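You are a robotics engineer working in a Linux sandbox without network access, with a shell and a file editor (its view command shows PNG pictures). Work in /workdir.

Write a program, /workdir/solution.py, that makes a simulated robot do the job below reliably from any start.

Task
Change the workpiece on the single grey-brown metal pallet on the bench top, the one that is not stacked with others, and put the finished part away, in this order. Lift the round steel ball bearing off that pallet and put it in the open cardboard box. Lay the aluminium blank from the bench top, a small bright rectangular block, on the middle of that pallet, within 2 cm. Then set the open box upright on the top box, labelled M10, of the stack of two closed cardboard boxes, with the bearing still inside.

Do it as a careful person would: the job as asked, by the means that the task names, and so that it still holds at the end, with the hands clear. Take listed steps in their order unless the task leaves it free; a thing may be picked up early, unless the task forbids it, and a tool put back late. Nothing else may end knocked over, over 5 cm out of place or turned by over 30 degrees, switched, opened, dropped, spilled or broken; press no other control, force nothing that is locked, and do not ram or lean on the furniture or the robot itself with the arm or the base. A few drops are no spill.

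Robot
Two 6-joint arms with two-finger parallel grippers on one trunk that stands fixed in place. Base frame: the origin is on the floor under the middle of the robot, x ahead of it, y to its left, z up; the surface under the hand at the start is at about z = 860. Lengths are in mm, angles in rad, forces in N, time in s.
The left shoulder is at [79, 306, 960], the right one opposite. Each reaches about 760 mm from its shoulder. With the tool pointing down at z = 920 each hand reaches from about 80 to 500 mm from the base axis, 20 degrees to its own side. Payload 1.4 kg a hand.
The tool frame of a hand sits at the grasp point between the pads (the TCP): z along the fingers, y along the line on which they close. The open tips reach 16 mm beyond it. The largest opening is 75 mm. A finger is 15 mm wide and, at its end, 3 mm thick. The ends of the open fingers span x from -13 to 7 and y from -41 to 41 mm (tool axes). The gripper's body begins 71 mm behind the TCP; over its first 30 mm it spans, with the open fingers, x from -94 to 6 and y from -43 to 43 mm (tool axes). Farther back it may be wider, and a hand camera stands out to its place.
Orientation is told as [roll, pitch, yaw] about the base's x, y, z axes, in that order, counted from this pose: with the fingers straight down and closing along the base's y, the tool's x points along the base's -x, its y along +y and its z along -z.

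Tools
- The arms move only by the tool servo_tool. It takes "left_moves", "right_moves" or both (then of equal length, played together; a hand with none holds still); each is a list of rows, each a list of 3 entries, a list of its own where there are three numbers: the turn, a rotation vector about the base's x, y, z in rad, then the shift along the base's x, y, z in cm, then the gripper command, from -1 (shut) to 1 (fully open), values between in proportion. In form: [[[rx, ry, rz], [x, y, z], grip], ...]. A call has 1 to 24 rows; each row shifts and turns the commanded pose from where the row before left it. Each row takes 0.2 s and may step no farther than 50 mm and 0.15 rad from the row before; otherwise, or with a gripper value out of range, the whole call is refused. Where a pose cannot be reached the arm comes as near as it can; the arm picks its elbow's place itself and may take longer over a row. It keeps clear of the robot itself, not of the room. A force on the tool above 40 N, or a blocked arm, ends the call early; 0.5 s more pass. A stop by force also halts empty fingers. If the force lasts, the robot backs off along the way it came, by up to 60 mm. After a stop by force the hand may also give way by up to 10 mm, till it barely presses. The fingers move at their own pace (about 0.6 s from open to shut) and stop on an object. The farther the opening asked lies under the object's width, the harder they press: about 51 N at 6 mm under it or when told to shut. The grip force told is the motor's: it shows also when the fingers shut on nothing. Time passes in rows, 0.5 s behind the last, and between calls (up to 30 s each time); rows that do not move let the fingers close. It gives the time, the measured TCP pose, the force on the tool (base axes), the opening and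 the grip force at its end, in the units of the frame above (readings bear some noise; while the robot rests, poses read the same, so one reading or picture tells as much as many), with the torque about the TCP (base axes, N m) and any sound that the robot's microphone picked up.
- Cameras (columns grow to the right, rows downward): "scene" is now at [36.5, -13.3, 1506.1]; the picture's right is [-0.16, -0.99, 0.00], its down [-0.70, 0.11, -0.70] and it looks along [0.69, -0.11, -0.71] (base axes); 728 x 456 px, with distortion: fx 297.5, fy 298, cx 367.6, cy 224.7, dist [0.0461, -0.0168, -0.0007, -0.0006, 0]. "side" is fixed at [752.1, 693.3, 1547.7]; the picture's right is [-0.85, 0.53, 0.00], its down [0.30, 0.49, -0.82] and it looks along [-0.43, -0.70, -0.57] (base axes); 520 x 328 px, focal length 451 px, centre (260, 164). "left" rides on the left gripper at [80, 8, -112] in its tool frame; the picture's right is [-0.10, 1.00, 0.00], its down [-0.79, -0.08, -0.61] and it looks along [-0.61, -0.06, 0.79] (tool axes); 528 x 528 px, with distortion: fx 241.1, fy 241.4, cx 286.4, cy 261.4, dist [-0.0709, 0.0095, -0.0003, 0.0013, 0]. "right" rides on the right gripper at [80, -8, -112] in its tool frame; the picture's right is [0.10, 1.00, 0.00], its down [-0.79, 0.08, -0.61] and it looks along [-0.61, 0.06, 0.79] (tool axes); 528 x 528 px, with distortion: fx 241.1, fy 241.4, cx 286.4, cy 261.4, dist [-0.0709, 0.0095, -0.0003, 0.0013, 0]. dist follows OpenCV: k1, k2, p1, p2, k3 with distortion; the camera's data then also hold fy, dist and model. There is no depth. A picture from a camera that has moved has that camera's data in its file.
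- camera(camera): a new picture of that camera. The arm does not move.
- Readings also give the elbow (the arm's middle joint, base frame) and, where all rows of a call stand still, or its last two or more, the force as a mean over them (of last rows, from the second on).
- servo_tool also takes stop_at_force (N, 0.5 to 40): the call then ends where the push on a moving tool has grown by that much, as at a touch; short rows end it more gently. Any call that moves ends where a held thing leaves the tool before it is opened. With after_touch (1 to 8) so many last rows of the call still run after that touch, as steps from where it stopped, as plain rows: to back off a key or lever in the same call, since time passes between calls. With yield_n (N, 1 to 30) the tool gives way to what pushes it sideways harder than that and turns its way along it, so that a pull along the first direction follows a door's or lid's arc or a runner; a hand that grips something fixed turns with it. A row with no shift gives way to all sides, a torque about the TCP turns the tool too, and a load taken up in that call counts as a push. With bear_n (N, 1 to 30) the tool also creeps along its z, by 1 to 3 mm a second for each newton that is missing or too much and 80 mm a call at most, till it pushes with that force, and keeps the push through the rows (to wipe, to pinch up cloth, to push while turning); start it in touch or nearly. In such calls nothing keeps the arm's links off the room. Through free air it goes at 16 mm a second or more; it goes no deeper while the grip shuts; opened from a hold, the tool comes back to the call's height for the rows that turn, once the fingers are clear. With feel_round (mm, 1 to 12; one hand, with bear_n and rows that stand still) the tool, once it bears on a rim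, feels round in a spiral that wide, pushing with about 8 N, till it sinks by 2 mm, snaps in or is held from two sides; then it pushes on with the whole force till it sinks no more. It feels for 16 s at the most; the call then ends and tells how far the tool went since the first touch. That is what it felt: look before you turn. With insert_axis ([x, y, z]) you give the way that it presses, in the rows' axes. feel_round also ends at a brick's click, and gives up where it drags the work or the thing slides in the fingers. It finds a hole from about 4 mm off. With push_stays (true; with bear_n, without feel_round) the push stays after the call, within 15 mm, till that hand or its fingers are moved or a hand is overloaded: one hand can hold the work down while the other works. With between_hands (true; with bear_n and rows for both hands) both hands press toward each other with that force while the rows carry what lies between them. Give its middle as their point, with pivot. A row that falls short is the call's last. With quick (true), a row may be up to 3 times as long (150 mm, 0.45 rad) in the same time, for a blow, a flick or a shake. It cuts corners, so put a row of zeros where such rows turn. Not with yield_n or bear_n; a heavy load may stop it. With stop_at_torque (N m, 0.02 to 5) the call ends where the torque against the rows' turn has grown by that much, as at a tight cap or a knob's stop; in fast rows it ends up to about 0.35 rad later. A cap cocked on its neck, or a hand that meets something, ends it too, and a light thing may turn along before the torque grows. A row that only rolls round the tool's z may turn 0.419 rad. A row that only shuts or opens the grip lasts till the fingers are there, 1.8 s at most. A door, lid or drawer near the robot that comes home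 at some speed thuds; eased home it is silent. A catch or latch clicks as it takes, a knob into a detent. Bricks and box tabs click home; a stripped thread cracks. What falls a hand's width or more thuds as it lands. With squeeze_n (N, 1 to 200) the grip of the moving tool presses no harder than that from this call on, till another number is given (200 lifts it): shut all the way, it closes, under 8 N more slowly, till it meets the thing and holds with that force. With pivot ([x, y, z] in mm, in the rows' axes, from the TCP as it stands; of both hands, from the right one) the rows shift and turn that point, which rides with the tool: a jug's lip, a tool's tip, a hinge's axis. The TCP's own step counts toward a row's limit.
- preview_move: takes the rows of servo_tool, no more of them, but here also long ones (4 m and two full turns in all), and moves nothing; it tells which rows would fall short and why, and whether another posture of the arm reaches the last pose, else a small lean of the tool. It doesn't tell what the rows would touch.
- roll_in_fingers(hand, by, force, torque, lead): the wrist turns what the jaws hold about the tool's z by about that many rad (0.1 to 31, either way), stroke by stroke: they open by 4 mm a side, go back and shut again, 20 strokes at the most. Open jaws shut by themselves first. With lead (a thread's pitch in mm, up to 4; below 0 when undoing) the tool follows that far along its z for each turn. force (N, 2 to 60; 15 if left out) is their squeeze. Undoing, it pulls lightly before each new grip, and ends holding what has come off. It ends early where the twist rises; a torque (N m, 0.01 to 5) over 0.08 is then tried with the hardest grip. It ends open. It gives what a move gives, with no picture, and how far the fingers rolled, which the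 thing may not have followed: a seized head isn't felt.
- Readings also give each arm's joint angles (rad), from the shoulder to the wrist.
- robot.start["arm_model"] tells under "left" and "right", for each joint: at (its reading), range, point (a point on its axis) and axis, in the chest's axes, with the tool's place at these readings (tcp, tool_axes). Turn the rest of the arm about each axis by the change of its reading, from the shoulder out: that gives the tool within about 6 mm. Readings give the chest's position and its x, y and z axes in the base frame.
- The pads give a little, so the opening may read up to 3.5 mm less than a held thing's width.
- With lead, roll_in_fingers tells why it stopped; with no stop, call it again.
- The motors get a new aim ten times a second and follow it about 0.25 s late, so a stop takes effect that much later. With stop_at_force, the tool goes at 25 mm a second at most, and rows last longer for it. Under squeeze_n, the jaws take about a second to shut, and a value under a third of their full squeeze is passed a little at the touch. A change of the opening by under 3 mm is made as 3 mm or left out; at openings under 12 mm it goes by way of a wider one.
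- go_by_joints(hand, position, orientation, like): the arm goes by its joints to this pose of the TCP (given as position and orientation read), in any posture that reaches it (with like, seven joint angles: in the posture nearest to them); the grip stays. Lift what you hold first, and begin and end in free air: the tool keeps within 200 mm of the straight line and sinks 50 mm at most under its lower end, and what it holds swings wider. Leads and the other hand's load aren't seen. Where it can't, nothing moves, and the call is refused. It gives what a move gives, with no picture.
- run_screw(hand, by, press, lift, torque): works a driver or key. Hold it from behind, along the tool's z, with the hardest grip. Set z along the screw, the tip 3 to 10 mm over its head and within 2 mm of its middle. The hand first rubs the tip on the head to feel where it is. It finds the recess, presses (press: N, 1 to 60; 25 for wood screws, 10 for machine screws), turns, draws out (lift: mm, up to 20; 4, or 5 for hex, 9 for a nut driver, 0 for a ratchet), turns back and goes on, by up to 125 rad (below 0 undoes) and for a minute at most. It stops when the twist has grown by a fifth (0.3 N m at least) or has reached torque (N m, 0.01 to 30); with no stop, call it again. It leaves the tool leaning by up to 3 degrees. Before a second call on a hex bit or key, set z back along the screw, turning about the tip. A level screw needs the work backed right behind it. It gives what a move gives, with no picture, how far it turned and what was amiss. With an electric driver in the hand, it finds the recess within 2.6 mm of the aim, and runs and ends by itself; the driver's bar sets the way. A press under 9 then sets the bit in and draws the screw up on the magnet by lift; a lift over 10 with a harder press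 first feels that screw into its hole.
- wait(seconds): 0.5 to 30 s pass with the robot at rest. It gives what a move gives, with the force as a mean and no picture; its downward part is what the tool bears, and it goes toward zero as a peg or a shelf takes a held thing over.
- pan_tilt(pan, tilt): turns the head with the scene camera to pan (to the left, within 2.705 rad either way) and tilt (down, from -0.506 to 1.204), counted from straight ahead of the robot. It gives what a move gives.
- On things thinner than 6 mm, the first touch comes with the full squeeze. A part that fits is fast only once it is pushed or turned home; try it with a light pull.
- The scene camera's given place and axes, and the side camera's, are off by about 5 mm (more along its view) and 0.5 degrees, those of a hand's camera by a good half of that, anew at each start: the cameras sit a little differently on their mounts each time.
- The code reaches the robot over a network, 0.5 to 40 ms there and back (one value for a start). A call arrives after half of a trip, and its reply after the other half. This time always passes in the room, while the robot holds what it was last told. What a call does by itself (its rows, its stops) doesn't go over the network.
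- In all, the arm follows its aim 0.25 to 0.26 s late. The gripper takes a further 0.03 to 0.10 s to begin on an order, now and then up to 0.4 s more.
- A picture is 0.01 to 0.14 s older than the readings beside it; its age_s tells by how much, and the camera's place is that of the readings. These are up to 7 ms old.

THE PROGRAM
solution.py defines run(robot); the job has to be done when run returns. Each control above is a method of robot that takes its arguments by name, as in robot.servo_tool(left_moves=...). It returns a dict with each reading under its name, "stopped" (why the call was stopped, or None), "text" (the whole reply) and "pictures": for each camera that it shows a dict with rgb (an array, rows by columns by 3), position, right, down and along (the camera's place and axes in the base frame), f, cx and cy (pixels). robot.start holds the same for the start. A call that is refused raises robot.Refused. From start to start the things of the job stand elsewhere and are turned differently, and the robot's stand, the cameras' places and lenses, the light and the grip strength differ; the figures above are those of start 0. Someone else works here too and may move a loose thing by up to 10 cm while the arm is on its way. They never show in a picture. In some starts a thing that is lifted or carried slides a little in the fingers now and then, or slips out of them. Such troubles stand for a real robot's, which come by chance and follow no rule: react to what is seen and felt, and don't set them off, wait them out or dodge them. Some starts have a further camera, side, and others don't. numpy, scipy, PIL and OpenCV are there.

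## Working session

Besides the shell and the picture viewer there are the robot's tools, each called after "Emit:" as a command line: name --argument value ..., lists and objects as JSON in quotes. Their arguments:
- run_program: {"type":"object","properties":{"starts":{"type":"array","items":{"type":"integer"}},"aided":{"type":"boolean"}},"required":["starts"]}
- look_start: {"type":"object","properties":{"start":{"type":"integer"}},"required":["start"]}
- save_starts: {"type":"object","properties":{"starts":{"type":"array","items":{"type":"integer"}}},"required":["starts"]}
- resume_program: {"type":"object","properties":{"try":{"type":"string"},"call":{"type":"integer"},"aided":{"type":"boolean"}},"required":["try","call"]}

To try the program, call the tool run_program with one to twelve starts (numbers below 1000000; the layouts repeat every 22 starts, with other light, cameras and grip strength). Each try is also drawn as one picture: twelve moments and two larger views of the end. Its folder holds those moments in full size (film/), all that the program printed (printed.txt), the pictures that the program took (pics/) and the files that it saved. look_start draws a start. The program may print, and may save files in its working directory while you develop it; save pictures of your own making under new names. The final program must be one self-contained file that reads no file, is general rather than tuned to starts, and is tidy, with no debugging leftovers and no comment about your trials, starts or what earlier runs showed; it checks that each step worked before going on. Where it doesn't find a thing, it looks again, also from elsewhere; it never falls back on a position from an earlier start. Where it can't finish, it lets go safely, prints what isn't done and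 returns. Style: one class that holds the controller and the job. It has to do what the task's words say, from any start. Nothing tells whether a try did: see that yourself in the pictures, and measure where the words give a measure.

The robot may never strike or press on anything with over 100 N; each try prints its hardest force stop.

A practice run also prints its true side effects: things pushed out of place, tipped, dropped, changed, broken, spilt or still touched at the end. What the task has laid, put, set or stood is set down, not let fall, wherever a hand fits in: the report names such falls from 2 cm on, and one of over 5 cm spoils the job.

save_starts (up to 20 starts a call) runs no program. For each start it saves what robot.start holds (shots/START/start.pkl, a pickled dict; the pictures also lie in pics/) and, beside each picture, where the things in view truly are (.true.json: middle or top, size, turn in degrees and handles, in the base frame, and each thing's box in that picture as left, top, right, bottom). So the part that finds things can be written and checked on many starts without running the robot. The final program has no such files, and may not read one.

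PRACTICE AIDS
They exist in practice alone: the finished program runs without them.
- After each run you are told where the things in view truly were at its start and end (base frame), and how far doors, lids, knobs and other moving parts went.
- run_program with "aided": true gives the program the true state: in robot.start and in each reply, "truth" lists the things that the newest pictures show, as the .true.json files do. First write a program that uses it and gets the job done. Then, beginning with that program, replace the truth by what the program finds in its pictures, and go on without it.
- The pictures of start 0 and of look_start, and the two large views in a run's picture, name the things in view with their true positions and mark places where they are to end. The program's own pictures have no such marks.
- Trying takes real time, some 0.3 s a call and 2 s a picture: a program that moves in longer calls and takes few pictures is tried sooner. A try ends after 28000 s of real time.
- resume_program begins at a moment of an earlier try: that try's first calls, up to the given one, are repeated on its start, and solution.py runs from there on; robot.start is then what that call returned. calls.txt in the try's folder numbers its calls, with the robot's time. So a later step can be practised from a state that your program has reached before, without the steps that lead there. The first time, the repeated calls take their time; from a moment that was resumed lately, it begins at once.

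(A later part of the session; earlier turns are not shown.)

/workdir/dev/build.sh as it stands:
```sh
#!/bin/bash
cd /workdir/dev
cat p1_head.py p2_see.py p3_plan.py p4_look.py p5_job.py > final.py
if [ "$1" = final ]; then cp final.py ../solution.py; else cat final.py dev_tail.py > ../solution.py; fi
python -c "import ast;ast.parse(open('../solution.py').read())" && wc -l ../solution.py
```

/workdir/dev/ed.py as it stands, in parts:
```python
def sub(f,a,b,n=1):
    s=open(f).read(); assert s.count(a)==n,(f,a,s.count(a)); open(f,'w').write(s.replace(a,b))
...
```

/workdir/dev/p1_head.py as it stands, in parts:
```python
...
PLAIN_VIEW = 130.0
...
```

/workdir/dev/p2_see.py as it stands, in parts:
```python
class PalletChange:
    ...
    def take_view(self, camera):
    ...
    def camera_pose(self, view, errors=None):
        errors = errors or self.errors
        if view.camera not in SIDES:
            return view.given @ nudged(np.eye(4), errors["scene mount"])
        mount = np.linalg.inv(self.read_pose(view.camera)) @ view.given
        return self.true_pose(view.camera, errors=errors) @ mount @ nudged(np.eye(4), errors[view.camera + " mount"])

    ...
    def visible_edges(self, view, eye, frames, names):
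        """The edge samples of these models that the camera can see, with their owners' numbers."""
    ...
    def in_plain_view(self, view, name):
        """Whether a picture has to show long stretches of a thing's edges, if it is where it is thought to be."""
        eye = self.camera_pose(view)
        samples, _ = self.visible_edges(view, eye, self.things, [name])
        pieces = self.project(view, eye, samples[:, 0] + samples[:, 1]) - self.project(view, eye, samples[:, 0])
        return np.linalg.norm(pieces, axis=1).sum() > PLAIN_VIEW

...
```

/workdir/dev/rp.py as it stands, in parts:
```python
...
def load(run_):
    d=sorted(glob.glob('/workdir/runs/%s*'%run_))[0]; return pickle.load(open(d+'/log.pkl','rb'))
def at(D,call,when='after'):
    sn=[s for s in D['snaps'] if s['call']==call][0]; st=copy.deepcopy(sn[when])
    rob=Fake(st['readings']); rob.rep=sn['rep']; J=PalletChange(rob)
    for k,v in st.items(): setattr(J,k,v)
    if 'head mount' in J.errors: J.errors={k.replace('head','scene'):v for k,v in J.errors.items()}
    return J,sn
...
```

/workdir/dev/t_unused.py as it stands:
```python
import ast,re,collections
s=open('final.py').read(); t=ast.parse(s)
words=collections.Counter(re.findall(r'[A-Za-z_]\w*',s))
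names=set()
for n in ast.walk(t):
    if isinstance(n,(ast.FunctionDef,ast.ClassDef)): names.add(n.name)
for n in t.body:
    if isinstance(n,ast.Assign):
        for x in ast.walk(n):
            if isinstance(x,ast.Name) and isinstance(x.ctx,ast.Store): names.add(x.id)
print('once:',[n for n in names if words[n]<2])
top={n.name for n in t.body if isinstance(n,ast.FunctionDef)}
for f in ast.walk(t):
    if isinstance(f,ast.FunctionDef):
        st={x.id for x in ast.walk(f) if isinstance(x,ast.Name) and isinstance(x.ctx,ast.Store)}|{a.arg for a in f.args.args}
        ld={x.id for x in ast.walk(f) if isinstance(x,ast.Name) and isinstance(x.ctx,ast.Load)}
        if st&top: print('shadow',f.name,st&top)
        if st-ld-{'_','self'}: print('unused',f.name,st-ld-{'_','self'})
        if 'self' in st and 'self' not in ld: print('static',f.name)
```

```bash
cd /workdir/dev && cp -r bak3 /tmp/bak3_copy 2>/dev/null; mkdir -p bak4 && cp p1_head.py p2_see.py p3_plan.py p4_look.py p5_job.py bak4/ && python - <<'E'
from ed import sub
sub('p2_see.py',"        return np.linalg.norm(pieces, axis=1).sum() > PLAIN_VIEW","        return len(samples) > 10 and np.linalg.norm(pieces, axis=1).sum() > PLAIN_VIEW")
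E
./build.sh && cat > /tmp/t_pv.py <<'E'
import sys; sys.path.insert(0,'/workdir/dev')
from rp import *
D=load('018_start1027')
for c in (20,26,49,72):
    J,sn=at(D,c); v=J.take_view(sn['camera'])
    eye=J.camera_pose(v)
    print(c,[(n,len(J.visible_edges(v,eye,J.things,[n])[0]),J.in_plain_view(v,n)) for n in ('box','blank')])
E
python /tmp/t_pv.py; sed -n 45,175p p3_plan.py
```

```text
1781 ../solution.py
20 [('box', 169, np.True_), ('blank', 120, np.True_)]
26 [('box', 4, False), ('blank', 121, np.True_)]
49 [('box', 3, False), ('blank', 121, np.True_)]
72 [('box', 16, np.True_), ('blank', 121, np.True_)]

    def plan_pick(self, hand, name, things, tilt_wanted):
        """How to take the bearing or the blank with the fingertips: a pose above it and one at it."""
        thing = things[name]
        headings = np.arange(0, 360, 10) * DEG if name == "bearing" else yaw_of(thing) + np.arange(4) * np.pi / 2
        heading, tilt, lean = combinations(headings, np.arange(0, 46, 4) * DEG, np.array([0, 8, 16]) * DEG)
        axes = tool_axes(heading, tilt)
        place = thing[:3, 3] - axes @ PINCH
        place[:, 2] = thing[2, 3] + TIP_GAP[name] - (axes @ TIP)[:, 2]
        at = pose(place, axes)
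        above = backed_off(at, 70.0, 70 * lean, lean)
        lengthwise = (name == "blank") & (np.abs(np.sin(heading - yaw_of(thing))) > 0.5)
        cost = (0.9 * np.abs(tilt - tilt_wanted) + 0.3 * lean + 0.45 * lengthwise
                + 0.08 * np.abs(inverse(hand, at)[:, 5]))
        best = SimpleNamespace(ease=-1.0, worth=-np.inf)
        for wide in set(lengthwise):
            chosen = np.flatnonzero(lengthwise == wide)
            width = SIZES[name][0 if wide else 1]
            opening = min(width + 24, FULL_OPENING)
            options = np.stack([above, backed_off(at, 35.0, 35 * lean, lean / 2), at], 1)[chosen]
            number, ease = self.easiest(hand, options, cost[chosen], opening, self.without(things, name), thing[2, 3])
            if number is not None and ease - cost[chosen[number]] > best.worth:
                k = chosen[number]
                best = SimpleNamespace(above=above[k], at=at[k], width=width, opening=opening, tilt=tilt[k],
                                       ease=ease, worth=ease - cost[k])
        return best

    def plan_lay(self, hand, name, things, spots, spot_cost, rise, grip=None):
        """How to lay a small thing on one of the spots; grip is its pose in the tool, if held already."""
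        tilts = np.arange(0, 42, 4) * DEG
        if grip is not None:
            level = np.arctan2(-grip[0, 2], -grip[2, 2])
            tilts = level + np.arange(-24, 25, 4) * DEG
            tilts = tilts[tilts > -10 * DEG]
        toward = spots[0] - arm_base(hand)
        headings = np.arctan2(toward[1], toward[0]) + np.arange(-96, 97, 8) * DEG
        spot, heading, tilt, lean = combinations(np.arange(len(spots)), headings, tilts, np.array([0, 8, 16]) * DEG)
        axes = tool_axes(heading, tilt)
        middle, lowest = PINCH, TIP[None]
        if grip is not None:
            middle = outward(grip, [(0, 0, SIZES[name][2] / 2)])[0]
            lowest = np.r_[lowest, outward(grip, BODIES[name])]
        place = spots[spot] - axes @ middle
        place[:, 2] = spots[spot, 2] - (axes @ lowest.T)[:, 2].min(1)
        at = pose(place, axes)
        above = backed_off(at, rise, 0.0, lean)
        cost = spot_cost[spot] + 0.3 * lean + 0.08 * np.abs(inverse(hand, at)[:, 5])
        cost += 0.4 * np.abs(tilt - 22 * DEG) if grip is None else 1.5 * np.abs(tilt - level)
        options = np.stack([above, backed_off(at, rise / 2, 0.0, lean / 2), at], 1)
        k, ease = self.easiest(hand, options, cost, SIZES[name][1] + 10, self.without(things, name), spots[0, 2])
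        if k is None:
            return SimpleNamespace(ease=-1.0)
        return SimpleNamespace(above=above[k], at=at[k], tilt=tilt[k], ease=ease)

    def plan_into_box(self, hand, things, grip=None):
        x, y = combinations(np.arange(-36, 37, 12), np.arange(-24, 25, 12))
        spots = outward(things["box"], np.c_[x, y, np.full(len(x), WALL)])
        return self.plan_lay(hand, "bearing", things, spots, np.hypot(x, y) / 200, SIZES["box"][2] + 18.0, grip)

    def plan_onto_pallet(self, hand, things, grip=None):
        """How to lay the blank on the pallet's middle; the soft wrist skids ahead a little as it comes to rest."""
        spots = outward(things["pallet"], [(0, 0, SIZES["pallet"][2])])
        spots += SKID * unit((arm_base(hand) - spots) * (1, 1, 0))
        return self.plan_lay(hand, "blank", self.without(things, "bearing"), spots, np.zeros(1), 35.0, grip)

    def plan_aside(self, hand, things, grip=None):
        """How to lay the blank on bare bench top within easy reach, away from the gap between pallet and stack."""
        x, y = combinations(np.arange(300, 701, 20), np.arange(-600, 201, 20))
        spots = np.c_[x, y, np.full(len(x), BENCH)]
        from_gap = np.linalg.norm(spots - (things["pallet"] + things["lower box"])[:3, 3] / 2, axis=1)
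        free = (self.bench_margin(spots) > 50) & (from_gap > 280)
        for name, frame in self.without(things, "blank").items():
            free &= distance_to(name, frame, spots) > 70
        stretch = np.maximum(np.linalg.norm((spots - arm_base(hand))[:, :2], axis=1) - 470, 0)
        cost = (np.linalg.norm(spots - things["blank"][:3, 3], axis=1) / 500 + stretch / 100)[free]
        nearest = np.argsort(cost)[:8]
        if not len(nearest):
            return SimpleNamespace(ease=-1.0)
        return self.plan_lay(hand, "blank", things, spots[free][nearest], cost[nearest], 60.0, grip)

    def plan_lift(self, hand, way):
        """A way up with the held thing, bent in from the bench's edge as far as there is room."""
        held, tool = self.held[hand], self.true_pose(hand)
        x, y = combinations(np.arange(-60, 61, 15), np.arange(-60, 61, 15))
        shifts = pose(np.c_[x, y, np.zeros(len(x))])
        first = line(raised(tool, 10.0), way[0], 3)
        options = np.stack([pose(share * shifts[:, :3, 3]) @ stage
                            for share, stage in zip((0, 0.5, 1, 1), [*first, way[-1]])], 1)
        margin = self.bench_margin((options[:, 2:] @ held.grip)[..., :3, 3]).min(1)
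        others = self.without(self.things, held.name)
        rooms = self.load_room(hand, options, others)
        cost = np.maximum(SAFE_MARGIN - margin, 0) / 40 + np.hypot(x, y) / 300
        cost += np.maximum(np.minimum(rooms[len(x) // 2], 15) - rooms, 0).max(1) / 4
        number, _ = self.easiest(hand, options, cost, self.width(hand), others, held.home[2, 3])
        return way if number is None or cost[number] >= cost[len(x) // 2] else list(options[number])

    def plan_topple(self, hand, name, things):
        """Tool poses by which the shut fingertips come down behind a tipped part and push it over."""
        thing, pallet = things[name], things["pallet"]
        heights = outward(thing, BODIES[name])[:, 2]
        middle = outward(thing, [(0, 0, SIZES[name][2] / 2)])[0]
        middle[2] = min(heights.max() - 10, heights.min() + 39)
        if distance_to("pallet", pallet, middle) < 70:
            middle[2] = max(middle[2], pallet[2, 3] + SIZES["pallet"][2] + 5)
        sides = (1, -1) if tilt_of(thing) > 75 * DEG else (np.sign(thing[2, 2]),)
        side, heading, tilt = combinations(sides, np.arange(-90, 136, 15) * DEG, np.arange(0, 41, 8) * DEG)
        facing, axes = side[:, None] * unit(thing[:3, 2] * (1, 1, 0)), tool_axes(heading, tilt)
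        pushes = [pose(middle + along * facing - axes @ TIP, axes) for along in np.linspace(-48, 20, 9)]
        options = np.stack([raised(pushes[0], 50.0), *pushes, raised(pushes[-1], 50.0)], 1)
        landing = (middle + 50 * facing) * (1, 1, 0) + (0, 0, BENCH + 10)
        uneven = (distance_to("pallet", pallet, landing) < 0) != (self.support_of(name) == "pallet")
        cost = (0.5 * np.abs(tilt - 16 * DEG) + 0.15 * np.abs(inverse(hand, pushes[0])[:, 5]) + 0.6 * uneven
                + np.maximum(1 - self.bench_margin(landing) / SAFE_MARGIN, 0))
        k, ease = self.easiest(hand, options, cost, 0.0, self.without(things, name), middle[2] - 7)
        return SimpleNamespace(way=None if k is None else options[k, [0, 1, -2, -1]], ease=ease)

    def plan_take(self, name, things, lay):
        """How the right hand takes a part that is to be laid by this plan, or first pushes it flat."""
        if lay.ease <= 0:
            return lay
        if self.tipped(name):
            return self.plan_topple("right", name, things)
        return self.plan_pick("right", name, things, lay.tilt)

    def plan_bearing(self, things):
        lay = self.plan_into_box("right", things)
        plan = self.plan_take("bearing", things, lay)
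        plan.ease = min(plan.ease, lay.ease)
        return plan

    def plan_blank(self, things):
```

```bash
cd /workdir/dev && sed -n 232,360p p3_plan.py
```

```text
    def free_places(self, things):
        """Poses of the box on bare bench top, well off the other things."""
        x, y, angle = combinations(np.arange(400, 701, 12), np.arange(-150, 201, 12), np.arange(0, 180, 15) * DEG)
        places = pose(np.c_[x, y, np.full(len(x), BENCH)], turn(2, angle))
        x, y = combinations(np.linspace(-0.5, 0.5, 11), np.linspace(-0.5, 0.5, 9))
        foot = outward(places, np.c_[x * SIZES["box"][0], y * SIZES["box"][1], np.full(len(x), 8.0)])
        free = self.bench_margin(foot).min(1) > 12
        for name, frame in self.without(things, "box", *self.contents()).items():
            level = foot[free] * (1, 1, 0) + (0, 0, frame[2, 3] + 5)
            free[free] = distance_to(name, frame, level).min(1) > 22
        return places[free]

    def ease_of(self, things, steps, floor=0.0):
        """The ease of the hardest of these steps; anything under floor is as good as none."""
        planners = {BEARING_STEP: self.plan_bearing, BLANK_STEP: self.plan_blank, BOX_STEP: self.plan_stacking}
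        ease = 1.0
        for step in steps:
            if ease > floor:
                ease = min(ease, planners[step](things).ease)
        return max(ease, 0.0)

    def plan_shift(self, things, steps, at_least):
        """How to move the box to a place on the bench where these steps have at least this ease."""
        places = self.free_places(things)
        takes = {hand: self.plan_grips(hand, things, (0.0, -0.25, -0.45, -0.65), (GRIP_DEPTH, 14.0))[:24]
                 for hand in SIDES}
        right, left = (places[:, :2, 3] - arm_base(hand)[:2] for hand in ("right", "left"))
        askew = np.abs(np.sin(yaw_of(places) - np.arctan2(left[:, 1], left[:, 0])))
        guess = (np.maximum(np.linalg.norm(right, axis=1) - 535, 0) / 50
                 + np.maximum(np.linalg.norm(left, axis=1) - 600, 0) / 80
                 + 0.25 * askew + np.linalg.norm(places[:, :3, 3] - things["box"][:3, 3], axis=1) / 600)
        best, best_worth = None, at_least
        for number in range(min(len(places), 60)):
            k = guess.argmin()
            close = np.linalg.norm(places[:, :3, 3] - places[k, :3, 3], axis=1) < 25
            guess[close] += 0.25 * np.cos(yaw_of(places[close]) - yaw_of(places[k])) ** 2
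            guess[k] = np.inf
            there = self.ease_of({**things, "box": places[k]}, steps, best_worth)
            if there <= best_worth:
                continue
            goals = places[k] @ pose((0, 0, 0), turn(2, [0, np.pi]))
            swing = 0.1 * (1 - np.cos(yaw_of(goals) - yaw_of(things["box"])))
            for hand in SIDES:
                plan = self.plan_box(takes[hand], things, goals, swing)
                plan.worth = min(there, 0.5 * plan.worth + 0.65, plan.ease + 0.2)
                if plan.ease > 0.1 and plan.worth > best_worth:
                    best, best_worth = plan, plan.worth
            if best_worth > 0.95 - number / 150:
                break
        return best

    def carry_way(self, hand, things, grip, goal):
        """Tool poses that take the box, upright, from where it is to just over the goal; None if there are none."""
        start, others = things["box"], self.without(things, "box", *self.contents())
        home = unit((arm_base(hand) - start[:3, 3]) * (1, 1, 0))
        aside = np.cross(home, (0, 0, 1))
        best, best_worth = None, 0.0
        for gap in (CARRY_GAP,) if goal[2, 3] > BENCH + 20 else (20.0, 60.0):
            end = raised(goal, gap)
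            first = raised(start, max(BENCH + 20 - start[2, 3], 0))
            for share, nearer, across in zip(*combinations((0, 1, 2, 4), (0, 30, 60, 100, 150), (0, -30, 30, -60, 60))):
                via = line(first, end, 5)[share]
                via[:3, 3] += nearer * home + across * aside
                via[2, 3] = max(end[2, 3], first[2, 3])
                overhang = max(70 - self.bench_margin(via[:3, 3]), 0)
                cost = gap / 200 + (nearer + abs(across)) / 1000 + overhang / 200
                if 1 - cost <= best_worth:
                    continue
                boxes = np.r_[line(first, via, 8), line(via, end, 8)]
                ease = min(self.joint_margin(hand, boxes @ grip).min() / 0.12, 1)
                if ease - cost <= best_worth:
                    continue
                points = outward(boxes, BODIES["box"])
                rooms = np.min([distance_to(name, frame, points).min(1) for name, frame in others.items()], 0)
                rooms = np.minimum(rooms, self.clearance(hand, boxes @ grip, WALL, others))
                ease = min(ease, 1 - self.lack_of_room(boxes, rooms, 28.0) / 30)
                if rooms.min() > min(rooms[0] - 1, 4) and ease - cost > best_worth:
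                    best, best_worth = [first @ grip, via @ grip, end @ grip], ease - cost
        return best

    @staticmethod
    def lack_of_room(way, rooms, ample):
        """By how much a way stays nearer to things than ample, though it has left its ends."""
        from_ends = np.linalg.norm(way[:, None, :3, 3] - way[[0, -1], :3, 3], axis=2)
        return (np.minimum((rooms[[0, -1]] + 0.15 * from_ends).min(1), ample) - rooms).max()

    def plan_peer(self, hand, spot, swing, slant):
        """A tool pose from which the hand's camera sees a spot, swung off the arm's line and slanted off the plumb."""
        toward = spot - arm_base(hand)
        heading = np.arctan2(toward[1], toward[0]) + swing
        distance, tilt, off_axis = combinations(np.arange(220, 401, 30.0), np.arange(16, 49, 4) * DEG, (0, 15 * DEG))
        axes, sight = tool_axes(heading, tilt), tool_axes(heading, tilt + off_axis)[:, :, 2]
        tools = pose(spot - distance[:, None] * sight - axes @ HAND_CAMERA, axes)
        cost = 2 * np.abs(tilt + off_axis - slant) - off_axis
        number, _ = self.easiest(hand, tools[:, None], cost, FULL_OPENING, self.things)
        return LOOKOUTS[hand] if number is None else tools[number]

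    def route(self, hand, goal):
        """Tool poses along a way by the joints to the goal that keeps off the things."""
        start = self.true_pose(hand)
        a, b = inverse(hand, start), inverse(hand, goal)
        held = self.held[hand]
        things = self.without(self.things, held.name) if held else self.things
        lifted = [backed_off(line(start, goal, 5)[k], up, back, lean * DEG)
                  for up in (25.0, 60.0, 110.0, 170.0) for k in (0, 1, 2, 3, 4)
                  for back, lean in ((0.0, 0), (30.0, 10), (80.0, 20))]
        vias = np.r_[[(a + b) / 2], inverse(hand, np.array(lifted))[self.joint_margin(hand, np.array(lifted)) > 0.03]]
        share = np.linspace(0, 1, 12)[:, None]
        ways = forward(hand, np.concatenate([a + share * (vias - a)[:, None],
                                             vias[:, None] + share[1:] * (b - vias)[:, None]], 1))[3]
        lengths = np.linalg.norm(np.diff(ways[..., :3, 3], axis=1), axis=2).sum(1)
        best, best_lack = None, np.inf
        for way in ways[np.argsort(lengths)]:
            rooms = self.clearance(hand, way, self.width(hand), things)
            if held:
                margins = self.bench_margin((way @ held.grip)[:, :3, 3])
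                lack = max(self.lack_of_room(way, np.minimum(rooms, self.load_room(hand, way, things)), 22.0),
                           self.lack_of_room(way, margins, SAFE_MARGIN) / 3)
            else:
                lack = max(self.lack_of_room(way, rooms, 40.0),
                           self.lack_of_room(way, (way[:, 2, 3] - BENCH) / 2, 65.0) * 2 - 10)
            if lack < best_lack:
                best, best_lack = way, lack
            if lack < 3:
                break
        return list(best[1:-1]) + [goal]
```

```bash
cd /workdir/dev && ./build.sh final && awk 'length>120' ../solution.py | wc -l && python t_unused.py; grep -n -i "truth\|open(\|pickle\|debug\|todo\|trial\|start [0-9]" ../solution.py; grep -n "^class \|print(" ../solution.py; md5sum ../solution.py
```

```text
1674 ../solution.py
0
once: ['__init__']
356:class PalletChange:
1273:        print("Cannot find the " + " or the ".join(missing))
1589:                print("Setback:", setback)
1668:                print("Setback:", setback)
1670:        print("Not done: " + ", ".join(steps) if steps else "The job is done.")
58c92a523ce5da279fdf4c4b3245232b  ../solution.py
```

Emit:
run_program --starts '[2002,2003,2004,2005,2006,2007,2008,2009,2010,2011,2012]'

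```text
start 2002: the program ran to its end; ended at 196 s after 130 calls; force stops 0; side effects: none; picture: runs/019_start2002/film.png
truly, at the start (base frame, mm): ball bearing middle [470.0, -320.0, 899.0], turned 0.0 degrees; packing box middle [544.0, -12.0, 900.0], turned -27.0 degrees; aluminium blank middle [365.0, -88.0, 870.0], turned -3.0 degrees; pallet middle [461.0, -320.0, 876.0], turned 0.0 degrees; stud box middle [480.0, 220.0, 965.0], turned 0.0 degrees; stud box middle [480.0, 220.0, 895.0], turned 90.0 degrees; left bench drawer middle [483.0, 453.0, 711.0], slid to 0.0 (shut 0.0, open 380.0); sanding block middle [630.0, 580.0, 875.0], turned -80.0 degrees; dowel pin middle [620.0, -355.0, 895.0], turned 0.0 degrees; middle bench drawer middle [483.0, -100.0, 711.0], slid to 0.0 (shut 0.0, open 380.0); dowel pin middle [620.0, -400.0, 895.0], turned 0.0 degrees; dowel block middle [620.0, -400.0, 875.0], turned -90.0 degrees; dowel pin middle [650.0, -300.0, 887.0], turned 0.0 degrees; steel plate middle [655.0, 720.0, 870.0], turned 0.0 degrees; marker start button middle [782.0, 530.0, 900.0], slid to -0.0 (shut 0.0, open 4.0); right bench drawer middle [483.0, -653.0, 711.0], slid to 0.0 (shut 0.0, open 380.0)
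truly, at the end (base frame, mm): ball bearing middle [483.0, 270.0, 1011.0], turned 77.0 degrees; packing box middle [476.0, 221.0, 1040.0], turned 1.0 degrees; aluminium blank middle [468.0, -320.0, 902.0], turned -4.0 degrees; pallet middle [461.0, -320.0, 876.0], turned 0.0 degrees; stud box middle [480.0, 220.0, 965.0], turned 0.0 degrees; stud box middle [480.0, 220.0, 895.0], turned 90.0 degrees
truly, parts that move: left bench drawer slides from 0 (shut) to 380 (open) mm: 0 at the start, 0 to 0 on the way, 0 at the end; middle bench drawer slides from 0 (shut) to 380 (open) mm: 0 at the start, 0 to 0 on the way, 0 at the end; marker start button slides from 0 (shut) to 4 (open) mm: -0 at the start, -0 to -0 on the way, -0 at the end; right bench drawer slides from 0 (shut) to 380 (open) mm: 0 at the start, 0 to 0 on the way, 0 at the end; bench scale tare button slides from 0 (shut) to 2 (open) mm: -0 at the start, -0 to -0 on the way, -0 at the end; heater switch turns from 0 (shut) to 90 (open) degrees: 0 at the start, 0 to 0 on the way, 0 at the end; cell stop button slides from 0 (shut) to 6 (open) mm: 0 at the start, 0 to 0 on the way, 0 at the end; gauge lifting handle slides from 0 (shut) to 42 (open) mm: -0 at the start, -0 to -0 on the way, -0 at the end
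The job is done.

start 2003: the program ran to its end; ended at 245 s after 167 calls; force stops 0; side effects: none; picture: runs/019_start2003/film.png
truly, at the start (base frame, mm): ball bearing middle [520.0, -220.0, 899.0], turned 0.0 degrees; packing box middle [571.0, 32.0, 900.0], turned -19.0 degrees; aluminium blank middle [391.0, 69.0, 870.0], turned 51.0 degrees; pallet middle [511.0, -220.0, 876.0], turned 0.0 degrees; stud box middle [530.0, 320.0, 965.0], turned 0.0 degrees; stud box middle [530.0, 320.0, 895.0], turned 90.0 degrees; dowel pin middle [670.0, -300.0, 895.0], turned 0.0 degrees; dowel block middle [670.0, -300.0, 875.0], turned -90.0 degrees; dowel pin middle [670.0, -255.0, 895.0], turned 0.0 degrees; right bench drawer middle [533.0, -553.0, 711.0], slid to 0.0 (shut 0.0, open 380.0); left bench drawer middle [533.0, 553.0, 711.0], slid to 0.0 (shut 0.0, open 380.0); dowel pin middle [700.0, -200.0, 887.0], turned 0.0 degrees; middle bench drawer middle [533.0, 0.0, 711.0], slid to 0.0 (shut 0.0, open 380.0); job card middle [690.0, -530.0, 860.0], turned -90.0 degrees
truly, at the end (base frame, mm): ball bearing middle [525.0, 318.0, 1011.0], turned 92.0 degrees; packing box middle [528.0, 320.0, 1040.0], turned 0.0 degrees; aluminium blank middle [524.0, -220.0, 902.0], turned 8.0 degrees; pallet middle [511.0, -220.0, 876.0], turned 0.0 degrees; stud box middle [530.0, 320.0, 965.0], turned 0.0 degrees; stud box middle [530.0, 320.0, 895.0], turned 90.0 degrees
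truly, parts that move: right bench drawer slides from 0 (shut) to 380 (open) mm: 0 at the start, 0 to 0 on the way, 0 at the end; left bench drawer slides from 0 (shut) to 380 (open) mm: 0 at the start, 0 to 0 on the way, 0 at the end; middle bench drawer slides from 0 (shut) to 380 (open) mm: 0 at the start, 0 to 0 on the way, 0 at the end; heater switch turns from 0 (shut) to 90 (open) degrees: 0 at the start, 0 to 0 on the way, 0 at the end; gauge lifting handle slides from 0 (shut) to 42 (open) mm: -0 at the start, -0 to -0 on the way, -0 at the end
The job is done.

start 2004: the program ran to its end; ended at 228 s after 161 calls; force stops 0; side effects: none; picture: runs/019_start2004/film.png
truly, at the start (base frame, mm): ball bearing middle [520.0, -220.0, 899.0], turned 0.0 degrees; packing box middle [590.0, 64.0, 900.0], turned 98.0 degrees; aluminium blank middle [390.0, -43.0, 870.0], turned 43.0 degrees; pallet middle [511.0, -220.0, 876.0], turned 0.0 degrees; stud box middle [530.0, 320.0, 965.0], turned 0.0 degrees; stud box middle [530.0, 320.0, 895.0], turned 90.0 degrees; dowel pin middle [670.0, -300.0, 895.0], turned 0.0 degrees; dowel block middle [670.0, -300.0, 875.0], turned -90.0 degrees; dowel pin middle [670.0, -255.0, 895.0], turned 0.0 degrees; left bench drawer middle [533.0, 553.0, 711.0], slid to 0.0 (shut 0.0, open 380.0); right bench drawer middle [533.0, -553.0, 711.0], slid to 0.0 (shut 0.0, open 380.0); dowel pin middle [700.0, -200.0, 887.0], turned 0.0 degrees; middle bench drawer middle [533.0, 0.0, 711.0], slid to 0.0 (shut 0.0, open 380.0)
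truly, at the end (base frame, mm): ball bearing middle [532.0, 324.0, 1011.0], turned 76.0 degrees; packing box middle [532.0, 324.0, 1040.0], turned -179.0 degrees; aluminium blank middle [516.0, -219.0, 902.0], turned 10.0 degrees; pallet middle [511.0, -220.0, 876.0], turned 0.0 degrees; stud box middle [530.0, 320.0, 965.0], turned 0.0 degrees; stud box middle [530.0, 320.0, 895.0], turned 90.0 degrees
truly, parts that move: left bench drawer slides from 0 (shut) to 380 (open) mm: 0 at the start, 0 to 0 on the way, 0 at the end; right bench drawer slides from 0 (shut) to 380 (open) mm: 0 at the start, 0 to 0 on the way, 0 at the end; middle bench drawer slides from 0 (shut) to 380 (open) mm: 0 at the start, 0 to 0 on the way, 0 at the end; heater switch turns from 0 (shut) to 90 (open) degrees: 0 at the start, 0 to 0 on the way, 0 at the end; gauge lifting handle slides from 0 (shut) to 42 (open) mm: -0 at the start, -0 to -0 on the way, -0 at the end
The job is done.

start 2005: the program ran to its end; ended at 255 s after 172 calls; force stops 0; side effects: none; picture: runs/019_start2005/film.png
truly, at the start (base frame, mm): ball bearing middle [520.0, -270.0, 899.0], turned 0.0 degrees; packing box middle [578.0, 11.0, 900.0], turned 97.0 degrees; aluminium blank middle [406.0, -45.0, 870.0], turned -75.0 degrees; pallet middle [511.0, -270.0, 876.0], turned 0.0 degrees; stud box middle [530.0, 270.0, 965.0], turned 0.0 degrees; stud box middle [530.0, 270.0, 895.0], turned 90.0 degrees; left bench drawer middle [533.0, 503.0, 711.0], slid to 0.0 (shut 0.0, open 380.0); dowel pin middle [670.0, -305.0, 895.0], turned 0.0 degrees; dowel pin middle [670.0, -350.0, 895.0], turned 0.0 degrees; dowel block middle [670.0, -350.0, 875.0], turned -90.0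 degrees; middle bench drawer middle [533.0, -50.0, 711.0], slid to 0.0 (shut 0.0, open 380.0); dowel pin middle [700.0, -250.0, 887.0], turned 0.0 degrees; right bench drawer middle [533.0, -603.0, 711.0], slid to 0.0 (shut 0.0, open 380.0)
truly, at the end (base frame, mm): ball bearing middle [527.0, 271.0, 1011.0], turned 108.0 degrees; packing box middle [528.0, 271.0, 1040.0], turned 180.0 degrees; aluminium blank middle [516.0, -271.0, 902.0], turned -87.0 degrees; pallet middle [511.0, -270.0, 876.0], turned 0.0 degrees; stud box middle [530.0, 270.0, 965.0], turned 0.0 degrees; stud box middle [530.0, 270.0, 895.0], turned 90.0 degrees
truly, parts that move: left bench drawer slides from 0 (shut) to 380 (open) mm: 0 at the start, 0 to 0 on the way, 0 at the end; middle bench drawer slides from 0 (shut) to 380 (open) mm: 0 at the start, 0 to 0 on the way, 0 at the end; right bench drawer slides from 0 (shut) to 380 (open) mm: 0 at the start, 0 to 0 on the way, 0 at the end; heater switch turns from 0 (shut) to 90 (open) degrees: 0 at the start, 0 to 0 on the way, 0 at the end; bench scale tare button slides from 0 (shut) to 2 (open) mm: -0 at the start, -0 to -0 on the way, -0 at the end; gauge lifting handle slides from 0 (shut) to 42 (open) mm: -0 at the start, -0 to -0 on the way, -0 at the end
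Setback: the bearing isn't where it was
The job is done.

start 2006: the program ran to its end; ended at 318 s after 220 calls; force stops 0; side effects: none; picture: runs/019_start2006/film.png
truly, at the start (base frame, mm): ball bearing middle [570.0, -270.0, 899.0], turned 0.0 degrees; packing box middle [607.0, 11.0, 900.0], turned 96.0 degrees; aluminium blank middle [437.0, -64.0, 870.0], turned 137.0 degrees; pallet middle [561.0, -270.0, 876.0], turned 0.0 degrees; stud box middle [580.0, 270.0, 965.0], turned 0.0 degrees; stud box middle [580.0, 270.0, 895.0], turned 90.0 degrees; dowel pin middle [720.0, -305.0, 895.0], turned 0.0 degrees; dowel pin middle [720.0, -350.0, 895.0], turned 0.0 degrees; dowel block middle [720.0, -350.0, 875.0], turned -90.0 degrees; dowel pin middle [750.0, -250.0, 887.0], turned 0.0 degrees; middle bench drawer middle [583.0, -50.0, 711.0], slid to 0.0 (shut 0.0, open 380.0); left bench drawer middle [583.0, 503.0, 711.0], slid to 0.0 (shut 0.0, open 380.0); right bench drawer middle [583.0, -603.0, 711.0], slid to 0.0 (shut 0.0, open 380.0); job card middle [740.0, -580.0, 860.0], turned -90.0 degrees
truly, at the end (base frame, mm): ball bearing middle [581.0, 273.0, 1011.0], turned 92.0 degrees; packing box middle [580.0, 273.0, 1040.0], turned -179.0 degrees; aluminium blank middle [569.0, -270.0, 902.0], turned 94.0 degrees; pallet middle [561.0, -270.0, 876.0], turned 0.0 degrees; stud box middle [580.0, 270.0, 965.0], turned 0.0 degrees
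truly, parts that move: middle bench drawer slides from 0 (shut) to 380 (open) mm: 0 at the start, 0 to 0 on the way, 0 at the end; left bench drawer slides from 0 (shut) to 380 (open) mm: 0 at the start, 0 to 0 on the way, 0 at the end; right bench drawer slides from 0 (shut) to 380 (open) mm: 0 at the start, 0 to 0 on the way, 0 at the end; heater switch turns from 0 (shut) to 90 (open) degrees: 0 at the start, 0 to 0 on the way, 0 at the end; cell stop button slides from 0 (shut) to 6 (open) mm: 0 at the start, 0 to 0 on the way, 0 at the end; gauge lifting handle slides from 0 (shut) to 42 (open) mm: -0 at the start, -0 to -0 on the way, -0 at the end
Setback: the bearing isn't where it was
Setback: the right hand was stopped: stopped in row 5 (right hand): the held thing left the tool; the commanded pose is now the measured one
Setback: the right hand was stopped: stopped in row 5 (right hand): the held thing left the tool; the commanded pose is now the measured one
The job is done.

start 2007: the program ran to its end; ended at 181 s after 115 calls; force stops 0; side effects: none; picture: runs/019_start2007/film.png
truly, at the start (base frame, mm): ball bearing middle [470.0, -320.0, 899.0], turned 0.0 degrees; packing box middle [561.0, -24.0, 900.0], turned -60.0 degrees; aluminium blank middle [336.0, -161.0, 870.0], turned 124.0 degrees; pallet middle [461.0, -320.0, 876.0], turned 0.0 degrees; stud box middle [480.0, 220.0, 965.0], turned 0.0 degrees; left bench drawer middle [483.0, 453.0, 711.0], slid to 0.0 (shut 0.0, open 380.0); stud box middle [480.0, 220.0, 895.0], turned 90.0 degrees; sanding block middle [630.0, 580.0, 875.0], turned -80.0 degrees; dowel pin middle [620.0, -355.0, 895.0], turned 0.0 degrees; middle bench drawer middle [483.0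, -100.0, 711.0], slid to 0.0 (shut 0.0, open 380.0); dowel pin middle [620.0, -400.0, 895.0], turned 0.0 degrees; dowel block middle [620.0, -400.0, 875.0], turned -90.0 degrees; dowel pin middle [650.0, -300.0, 887.0], turned 0.0 degrees; steel plate middle [655.0, 720.0, 870.0], turned 0.0 degrees; marker start button middle [782.0, 530.0, 900.0], slid to -0.0 (shut 0.0, open 4.0); right bench drawer middle [483.0, -653.0, 711.0], slid to 0.0 (shut 0.0, open 380.0)
truly, at the end (base frame, mm): ball bearing middle [476.0, 218.0, 1011.0], turned 86.0 degrees; packing box middle [478.0, 221.0, 1040.0], turned 0.0 degrees; aluminium blank middle [469.0, -321.0, 902.0], turned 176.0 degrees; pallet middle [461.0, -320.0, 876.0], turned 0.0 degrees; stud box middle [480.0, 220.0, 965.0], turned 0.0 degrees; stud box middle [480.0, 220.0, 895.0], turned 90.0 degrees
truly, parts that move: left bench drawer slides from 0 (shut) to 380 (open) mm: 0 at the start, 0 to 0 on the way, 0 at the end; middle bench drawer slides from 0 (shut) to 380 (open) mm: 0 at the start, 0 to 0 on the way, 0 at the end; marker start button slides from 0 (shut) to 4 (open) mm: -0 at the start, -0 to -0 on the way, -0 at the end; right bench drawer slides from 0 (shut) to 380 (open) mm: 0 at the start, 0 to 0 on the way, 0 at the end; bench scale tare button slides from 0 (shut) to 2 (open) mm: -0 at the start, -0 to -0 on the way, -0 at the end; heater switch turns from 0 (shut) to 90 (open) degrees: 0 at the start, 0 to 0 on the way, 0 at the end; cell stop button slides from 0 (shut) to 6 (open) mm: 0 at the start, 0 to 0 on the way, 0 at the end; gauge lifting handle slides from 0 (shut) to 42 (open) mm: -0 at the start, -0 to -0 on the way, -0 at the end
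The job is done.

start 2008: the program ran to its end; ended at 254 s after 174 calls; force stops 0; side effects: none; picture: runs/019_start2008/film.png
truly, at the start (base frame, mm): ball bearing middle [520.0, -270.0, 899.0], turned 0.0 degrees; packing box middle [624.0, 3.0, 900.0], turned 71.0 degrees; aluminium blank middle [456.0, -85.0, 870.0], turned -22.0 degrees; pallet middle [511.0, -270.0, 876.0], turned 0.0 degrees; stud box middle [530.0, 270.0, 965.0], turned 0.0 degrees; stud box middle [530.0, 270.0, 895.0], turned 90.0 degrees; left bench drawer middle [533.0, 503.0, 711.0], slid to 0.0 (shut 0.0, open 380.0); dowel pin middle [670.0, -305.0, 895.0], turned 0.0 degrees; dowel pin middle [670.0, -350.0, 895.0], turned 0.0 degrees; dowel block middle [670.0, -350.0, 875.0], turned -90.0 degrees; middle bench drawer middle [533.0, -50.0, 711.0], slid to 0.0 (shut 0.0, open 380.0); dowel pin middle [700.0, -250.0, 887.0], turned 0.0 degrees; right bench drawer middle [533.0, -603.0, 711.0], slid to 0.0 (shut 0.0, open 380.0)
truly, at the end (base frame, mm): ball bearing middle [535.0, 271.0, 1011.0], turned 81.0 degrees; packing box middle [531.0, 272.0, 1040.0], turned -180.0 degrees; aluminium blank middle [522.0, -271.0, 902.0], turned -87.0 degrees; pallet middle [511.0, -270.0, 876.0], turned 0.0 degrees; stud box middle [530.0, 270.0, 965.0], turned 0.0 degrees; stud box middle [530.0, 270.0, 895.0], turned 90.0 degrees
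truly, parts that move: left bench drawer slides from 0 (shut) to 380 (open) mm: 0 at the start, 0 to 0 on the way, 0 at the end; middle bench drawer slides from 0 (shut) to 380 (open) mm: 0 at the start, 0 to 0 on the way, 0 at the end; right bench drawer slides from 0 (shut) to 380 (open) mm: 0 at the start, 0 to 0 on the way, 0 at the end; heater switch turns from 0 (shut) to 90 (open) degrees: 0 at the start, 0 to 0 on the way, 0 at the end; cell stop button slides from 0 (shut) to 6 (open) mm: 0 at the start, 0 to 0 on the way, 0 at the end; reset button slides from 0 (shut) to 4 (open) mm: -0 at the start, -0 to -0 on the way, -0 at the end; gauge lifting handle slides from 0 (shut) to 42 (open) mm: -0 at the start, -0 to -0 on the way, -0 at the end
The job is done.

start 2009: the program ran to its end; ended at 225 s after 150 calls; force stops 0; side effects: none; picture: runs/019_start2009/film.png
truly, at the start (base frame, mm): ball bearing middle [520.0, -220.0, 899.0], turned 0.0 degrees; packing box middle [576.0, -6.0, 900.0], turned -176.0 degrees; aluminium blank middle [394.0, -58.0, 870.0], turned 19.0 degrees; pallet middle [511.0, -220.0, 876.0], turned 0.0 degrees; stud box middle [530.0, 320.0, 965.0], turned 0.0 degrees; stud box middle [530.0, 320.0, 895.0], turned 90.0 degrees; dowel pin middle [670.0, -300.0, 895.0], turned 0.0 degrees; dowel block middle [670.0, -300.0, 875.0], turned -90.0 degrees; dowel pin middle [670.0, -255.0, 895.0], turned 0.0 degrees; left bench drawer middle [533.0, 553.0, 711.0], slid to 0.0 (shut 0.0, open 380.0); right bench drawer middle [533.0, -553.0, 711.0], slid to 0.0 (shut 0.0, open 380.0); dowel pin middle [700.0, -200.0, 887.0], turned 0.0 degrees; middle bench drawer middle [533.0, 0.0, 711.0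], slid to 0.0 (shut 0.0, open 380.0); job card middle [690.0, -530.0, 860.0], turned -90.0 degrees
truly, at the end (base frame, mm): ball bearing middle [534.0, 321.0, 1011.0], turned 67.0 degrees; packing box middle [533.0, 321.0, 1040.0], turned 180.0 degrees; aluminium blank middle [523.0, -221.0, 902.0], turned 9.0 degrees; pallet middle [511.0, -220.0, 876.0], turned 0.0 degrees; stud box middle [530.0, 320.0, 965.0], turned 0.0 degrees; stud box middle [530.0, 320.0, 895.0], turned 90.0 degrees
truly, parts that move: left bench drawer slides from 0 (shut) to 380 (open) mm: 0 at the start, 0 to 0 on the way, 0 at the end; right bench drawer slides from 0 (shut) to 380 (open) mm: 0 at the start, 0 to 0 on the way, 0 at the end; middle bench drawer slides from 0 (shut) to 380 (open) mm: 0 at the start, 0 to 0 on the way, 0 at the end; heater switch turns from 0 (shut) to 90 (open) degrees: 0 at the start, 0 to 0 on the way, 0 at the end; cell stop button slides from 0 (shut) to 6 (open) mm: 0 at the start, 0 to 0 on the way, 0 at the end; gauge lifting handle slides from 0 (shut) to 42 (open) mm: -0 at the start, -0 to -0 on the way, -0 at the end; marker guard door turns from 0 (shut) to 110 (open) degrees: 0 at the start, 0 to 0 on the way, 0 at the end; marker start button slides from 0 (shut) to 4 (open) mm: -0 at the start, -0 to -0 on the way, -0 at the end
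The job is done.

start 2010: the program ran to its end; ended at 300 s after 191 calls; force stops 0; side effects: none; picture: runs/019_start2010/film.png
truly, at the start (base frame, mm): ball bearing middle [520.0, -220.0, 899.0], turned 0.0 degrees; packing box middle [614.0, 98.0, 900.0], turned -166.0 degrees; aluminium blank middle [417.0, -12.0, 870.0], turned 122.0 degrees; pallet middle [511.0, -220.0, 876.0], turned 0.0 degrees; stud box middle [530.0, 320.0, 965.0], turned 0.0 degrees; stud box middle [530.0, 320.0, 895.0], turned 90.0 degrees; dowel pin middle [670.0, -300.0, 895.0], turned 0.0 degrees; dowel block middle [670.0, -300.0, 875.0], turned -90.0 degrees; dowel pin middle [670.0, -255.0, 895.0], turned 0.0 degrees; left bench drawer middle [533.0, 553.0, 711.0], slid to 0.0 (shut 0.0, open 380.0); right bench drawer middle [533.0, -553.0, 711.0], slid to 0.0 (shut 0.0, open 380.0); dowel pin middle [700.0, -200.0, 887.0], turned 0.0 degrees; middle bench drawer middle [533.0, 0.0, 711.0], slid to 0.0 (shut 0.0, open 380.0); job card middle [690.0, -530.0, 860.0], turned -90.0 degrees
truly, at the end (base frame, mm): ball bearing middle [531.0, 323.0, 1011.0], turned 67.0 degrees; packing box middle [530.0, 323.0, 1040.0], turned -180.0 degrees; aluminium blank middle [516.0, -220.0, 902.0], turned -171.0 degrees; pallet middle [511.0, -220.0, 876.0], turned 0.0 degrees; stud box middle [530.0, 320.0, 965.0], turned 0.0 degrees; stud box middle [530.0, 320.0, 895.0], turned 90.0 degrees
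truly, parts that move: left bench drawer slides from 0 (shut) to 380 (open) mm: 0 at the start, 0 to 0 on the way, 0 at the end; right bench drawer slides from 0 (shut) to 380 (open) mm: 0 at the start, 0 to 0 on the way, 0 at the end; middle bench drawer slides from 0 (shut) to 380 (open) mm: 0 at the start, 0 to 0 on the way, 0 at the end; heater switch turns from 0 (shut) to 90 (open) degrees: 0 at the start, 0 to 0 on the way, 0 at the end; gauge lifting handle slides from 0 (shut) to 42 (open) mm: -0 at the start, -0 to -0 on the way, -0 at the end
The job is done.

start 2011: the program ran to its end; ended at 241 s after 164 calls; force stops 0; side effects: none; picture: runs/019_start2011/film.png
truly, at the start (base frame, mm): ball bearing middle [470.0, -270.0, 899.0], turned 0.0 degrees; packing box middle [617.0, -11.0, 900.0], turned 15.0 degrees; aluminium blank middle [357.0, -110.0, 870.0], turned -73.0 degrees; pallet middle [461.0, -270.0, 876.0], turned 0.0 degrees; stud box middle [480.0, 270.0, 965.0], turned 0.0 degrees; dowel pin middle [620.0, -305.0, 895.0], turned 0.0 degrees; dowel pin middle [620.0, -350.0, 895.0], turned 0.0 degrees; dowel block middle [620.0, -350.0, 875.0], turned -90.0 degrees; stud box middle [480.0, 270.0, 895.0], turned 90.0 degrees; dowel pin middle [650.0, -250.0, 887.0], turned 0.0 degrees; middle bench drawer middle [483.0, -50.0, 711.0], slid to 0.0 (shut 0.0, open 380.0); right bench drawer middle [483.0, -603.0, 711.0], slid to 0.0 (shut 0.0, open 380.0); left bench drawer middle [483.0, 503.0, 711.0], slid to 0.0 (shut 0.0, open 380.0); job card middle [640.0, -580.0, 860.0], turned -90.0 degrees; oil pad tin middle [750.0, -340.0, 869.0], turned -90.0 degrees
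truly, at the end (base frame, mm): ball bearing middle [476.0, 271.0, 1011.0], turned 72.0 degrees; packing box middle [478.0, 271.0, 1040.0], turned 0.0 degrees; aluminium blank middle [470.0, -270.0, 902.0], turned -177.0 degrees; pallet middle [461.0, -270.0, 876.0], turned 0.0 degrees; stud box middle [480.0, 270.0, 965.0], turned 0.0 degrees; stud box middle [480.0, 270.0, 895.0], turned 90.0 degrees
truly, parts that move: middle bench drawer slides from 0 (shut) to 380 (open) mm: 0 at the start, 0 to 0 on the way, 0 at the end; right bench drawer slides from 0 (shut) to 380 (open) mm: 0 at the start, 0 to 0 on the way, 0 at the end; left bench drawer slides from 0 (shut) to 380 (open) mm: 0 at the start, 0 to 0 on the way, 0 at the end; heater switch turns from 0 (shut) to 90 (open) degrees: 0 at the start, 0 to 0 on the way, 0 at the end; cell stop button slides from 0 (shut) to 6 (open) mm: 0 at the start, 0 to 0 on the way, 0 at the end; gauge lifting handle slides from 0 (shut) to 42 (open) mm: -0 at the start, -0 to -0 on the way, -0 at the end; reset button slides from 0 (shut) to 4 (open) mm: -0 at the start, -0 to -0 on the way, -0 at the end; bench scale tare button slides from 0 (shut) to 2 (open) mm: -0 at the start, -0 to -0 on the way, -0 at the end
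Setback: the bearing isn't where it was
The job is done.

start 2012: the program ran to its end; ended at 655 s after 355 calls; force stops 2, the hardest at 41 N; side effects: none; picture: runs/019_start2012/film.png
truly, at the start (base frame, mm): ball bearing middle [520.0, -220.0, 899.0], turned 0.0 degrees; packing box middle [557.0, 81.0, 900.0], turned 91.0 degrees; aluminium blank middle [386.0, -66.0, 870.0], turned -7.0 degrees; pallet middle [511.0, -220.0, 876.0], turned 0.0 degrees; stud box middle [530.0, 320.0, 965.0], turned 0.0 degrees; stud box middle [530.0, 320.0, 895.0], turned 90.0 degrees; dowel pin middle [670.0, -300.0, 895.0], turned 0.0 degrees; dowel block middle [670.0, -300.0, 875.0], turned -90.0 degrees; dowel pin middle [670.0, -255.0, 895.0], turned 0.0 degrees; left bench drawer middle [533.0, 553.0, 711.0], slid to 0.0 (shut 0.0, open 380.0); right bench drawer middle [533.0, -553.0, 711.0], slid to 0.0 (shut 0.0, open 380.0); dowel pin middle [700.0, -200.0, 887.0], turned 0.0 degrees; middle bench drawer middle [533.0, 0.0, 711.0], slid to 0.0 (shut 0.0, open 380.0); job card middle [690.0, -530.0, 860.0], turned -90.0 degrees
truly, at the end (base frame, mm): ball bearing middle [207.0, -59.0, 53.0], turned -14.0 degrees; packing box middle [532.0, 321.0, 1040.0], turned 180.0 degrees; aluminium blank middle [517.0, -222.0, 902.0], turned -81.0 degrees; pallet middle [511.0, -220.0, 876.0], turned 0.0 degrees; stud box middle [530.0, 320.0, 965.0], turned 0.0 degrees; stud box middle [530.0, 320.0, 895.0], turned 90.0 degrees
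truly, parts that move: left bench drawer slides from 0 (shut) to 380 (open) mm: 0 at the start, 0 to 0 on the way, 0 at the end; right bench drawer slides from 0 (shut) to 380 (open) mm: 0 at the start, 0 to 0 on the way, 0 at the end; middle bench drawer slides from 0 (shut) to 380 (open) mm: 0 at the start, 0 to 0 on the way, -0 at the end; heater switch turns from 0 (shut) to 90 (open) degrees: 0 at the start, 0 to 0 on the way, 0 at the end; gauge lifting handle slides from 0 (shut) to 42 (open) mm: -0 at the start, -0 to -0 on the way, -0 at the end
Setback: the right hand was stopped: stopped in row 6 (right hand): the held thing left the tool; the commanded pose is now the measured one
Setback: the right hand was stopped: stopped in row 6 (right hand): the held thing left the tool; the commanded pose is now the measured one
Setback: the right hand was stopped: stopped in row 15 (right hand): the held thing left the tool; the commanded pose is now the measured one
Setback: the right hand was stopped: stopped in row 6 (right hand): the held thing left the tool; the commanded pose is now the measured one
Setback: the right hand was stopped: stopped in row 3 (right hand): the force on the tool passed its limit at 41 N (the readings are from after the stop); the commanded pose is now the measured one
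Setback: the right hand was stopped: stopped in row 4 (right hand): the force on the tool passed its limit at 40 N (the readings are from after the stop); the commanded pose is now the measured one
Cannot find the bearing
Cannot find the bearing
Cannot find the bearing
Not done: bearing into the box
```

```bash
cd /workdir/runs/019_start2012 && ls; ls pics | wc -l; cat calls.txt | cut -c1-200 | head -150
```

```text
calls.txt
film
film.png
pics
printed.txt
solution.py
216
1 5.4 s servo_tool
2 7.9 s servo_tool
3 13.2 s servo_tool
4 15.7 s servo_tool
5 16.7 s pan_tilt
6 16.7 s camera
7 31.1 s servo_tool
8 31.1 s camera
9 40.5 s servo_tool
10 45.4 s servo_tool
11 45.4 s camera
12 52.5 s servo_tool
13 59.5 s servo_tool
14 65.0 s servo_tool
15 67.3 s servo_tool
16 67.3 s camera
17 69.4 s servo_tool
18 69.4 s camera
19 71.4 s servo_tool
20 72.1 s servo_tool
21 72.8 s servo_tool
22 73.5 s servo_tool
23 73.5 s camera
24 74.5 s servo_tool
25 74.5 s camera
26 75.7 s servo_tool
27 76.6 s servo_tool
28 76.7 s camera
29 77.7 s camera
30 83.5 s servo_tool
31 84.2 s servo_tool
32 84.9 s servo_tool
33 85.6 s servo_tool
34 85.6 s camera
35 87.8 s camera
36 88.8 s servo_tool
37 89.7 s servo_tool
38 90.4 s servo_tool
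39 91.1 s servo_tool
40 91.9 s servo_tool
41 92.6 s servo_tool
42 93.3 s servo_tool
43 94.7 s servo_tool
44 96.8 s servo_tool
45 97.6 s servo_tool
46 97.6 s camera
47 103.5 s servo_tool
48 104.5 s pan_tilt
49 104.5 s camera
50 106.8 s servo_tool
51 111.8 s servo_tool
52 111.8 s camera
53 113.2 s servo_tool
54 113.2 s camera
55 114.4 s servo_tool
56 115.1 s servo_tool
57 115.1 s camera
58 116.4 s servo_tool
59 117.1 s servo_tool
60 117.1 s camera
61 118.9 s servo_tool
62 121.3 s servo_tool
63 122.4 s servo_tool
64 124.0 s servo_tool
65 124.7 s servo_tool
66 129.6 s servo_tool
67 130.6 s pan_tilt
68 130.7 s camera
69 134.2 s servo_tool
70 139.3 s servo_tool
71 140.0 s servo_tool
72 140.0 s camera
73 141.8 s servo_tool
74 142.5 s servo_tool
75 143.2 s servo_tool
76 143.9 s servo_tool
77 143.9 s camera
78 145.2 s servo_tool
79 145.9 s servo_tool
80 145.9 s camera
81 147.5 s servo_tool
82 149.7 s servo_tool
83 150.8 s servo_tool
84 152.3 s servo_tool
85 153.1 s servo_tool
86 158.0 s servo_tool
87 159.0 s pan_tilt
88 159.0 s camera
89 162.4 s servo_tool
90 167.5 s servo_tool
91 168.2 s servo_tool
92 168.2 s camera
93 169.5 s servo_tool
94 170.2 s servo_tool
95 170.2 s camera
96 171.5 s servo_tool
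97 172.2 s servo_tool
98 172.2 s camera
99 173.7 s servo_tool
100 173.7 s camera
101 175.3 s servo_tool
102 177.0 s servo_tool
103 177.9 s servo_tool
104 178.0 s camera
105 183.8 s servo_tool
106 184.7 s servo_tool
107 184.7 s camera
108 186.7 s servo_tool
109 187.4 s servo_tool
110 188.2 s servo_tool
111 188.9 s servo_tool
112 188.9 s camera
113 193.6 s servo_tool
114 194.7 s servo_tool
115 196.4 s servo_tool
116 197.3 s servo_tool
117 202.3 s servo_tool
118 203.3 s pan_tilt
119 203.3 s camera
120 206.7 s servo_tool
121 211.8 s servo_tool
122 211.8 s camera
123 213.7 s servo_tool
124 213.7 s camera
125 215.4 s servo_tool
126 216.2 s servo_tool
127 216.9 s servo_tool
128 217.7 s servo_tool
129 217.7 s camera
130 218.9 s servo_tool
131 219.6 s servo_tool
132 220.3 s servo_tool
133 220.3 s camera
134 221.9 s servo_tool
135 222.8 s servo_tool
136 223.5 s servo_tool
137 223.5 s camera
138 225.3 s servo_tool
139 227.1 s servo_tool
140 232.1 s servo_tool
141 233.6 s servo_tool
142 234.4 s servo_tool
143 235.1 s servo_tool
144 235.8 s servo_tool
145 236.6 s servo_tool
146 237.3 s servo_tool
147 238.0 s servo_tool
148 238.7 s servo_tool
149 239.4 s servo_tool
150 244.9 s servo_tool
```

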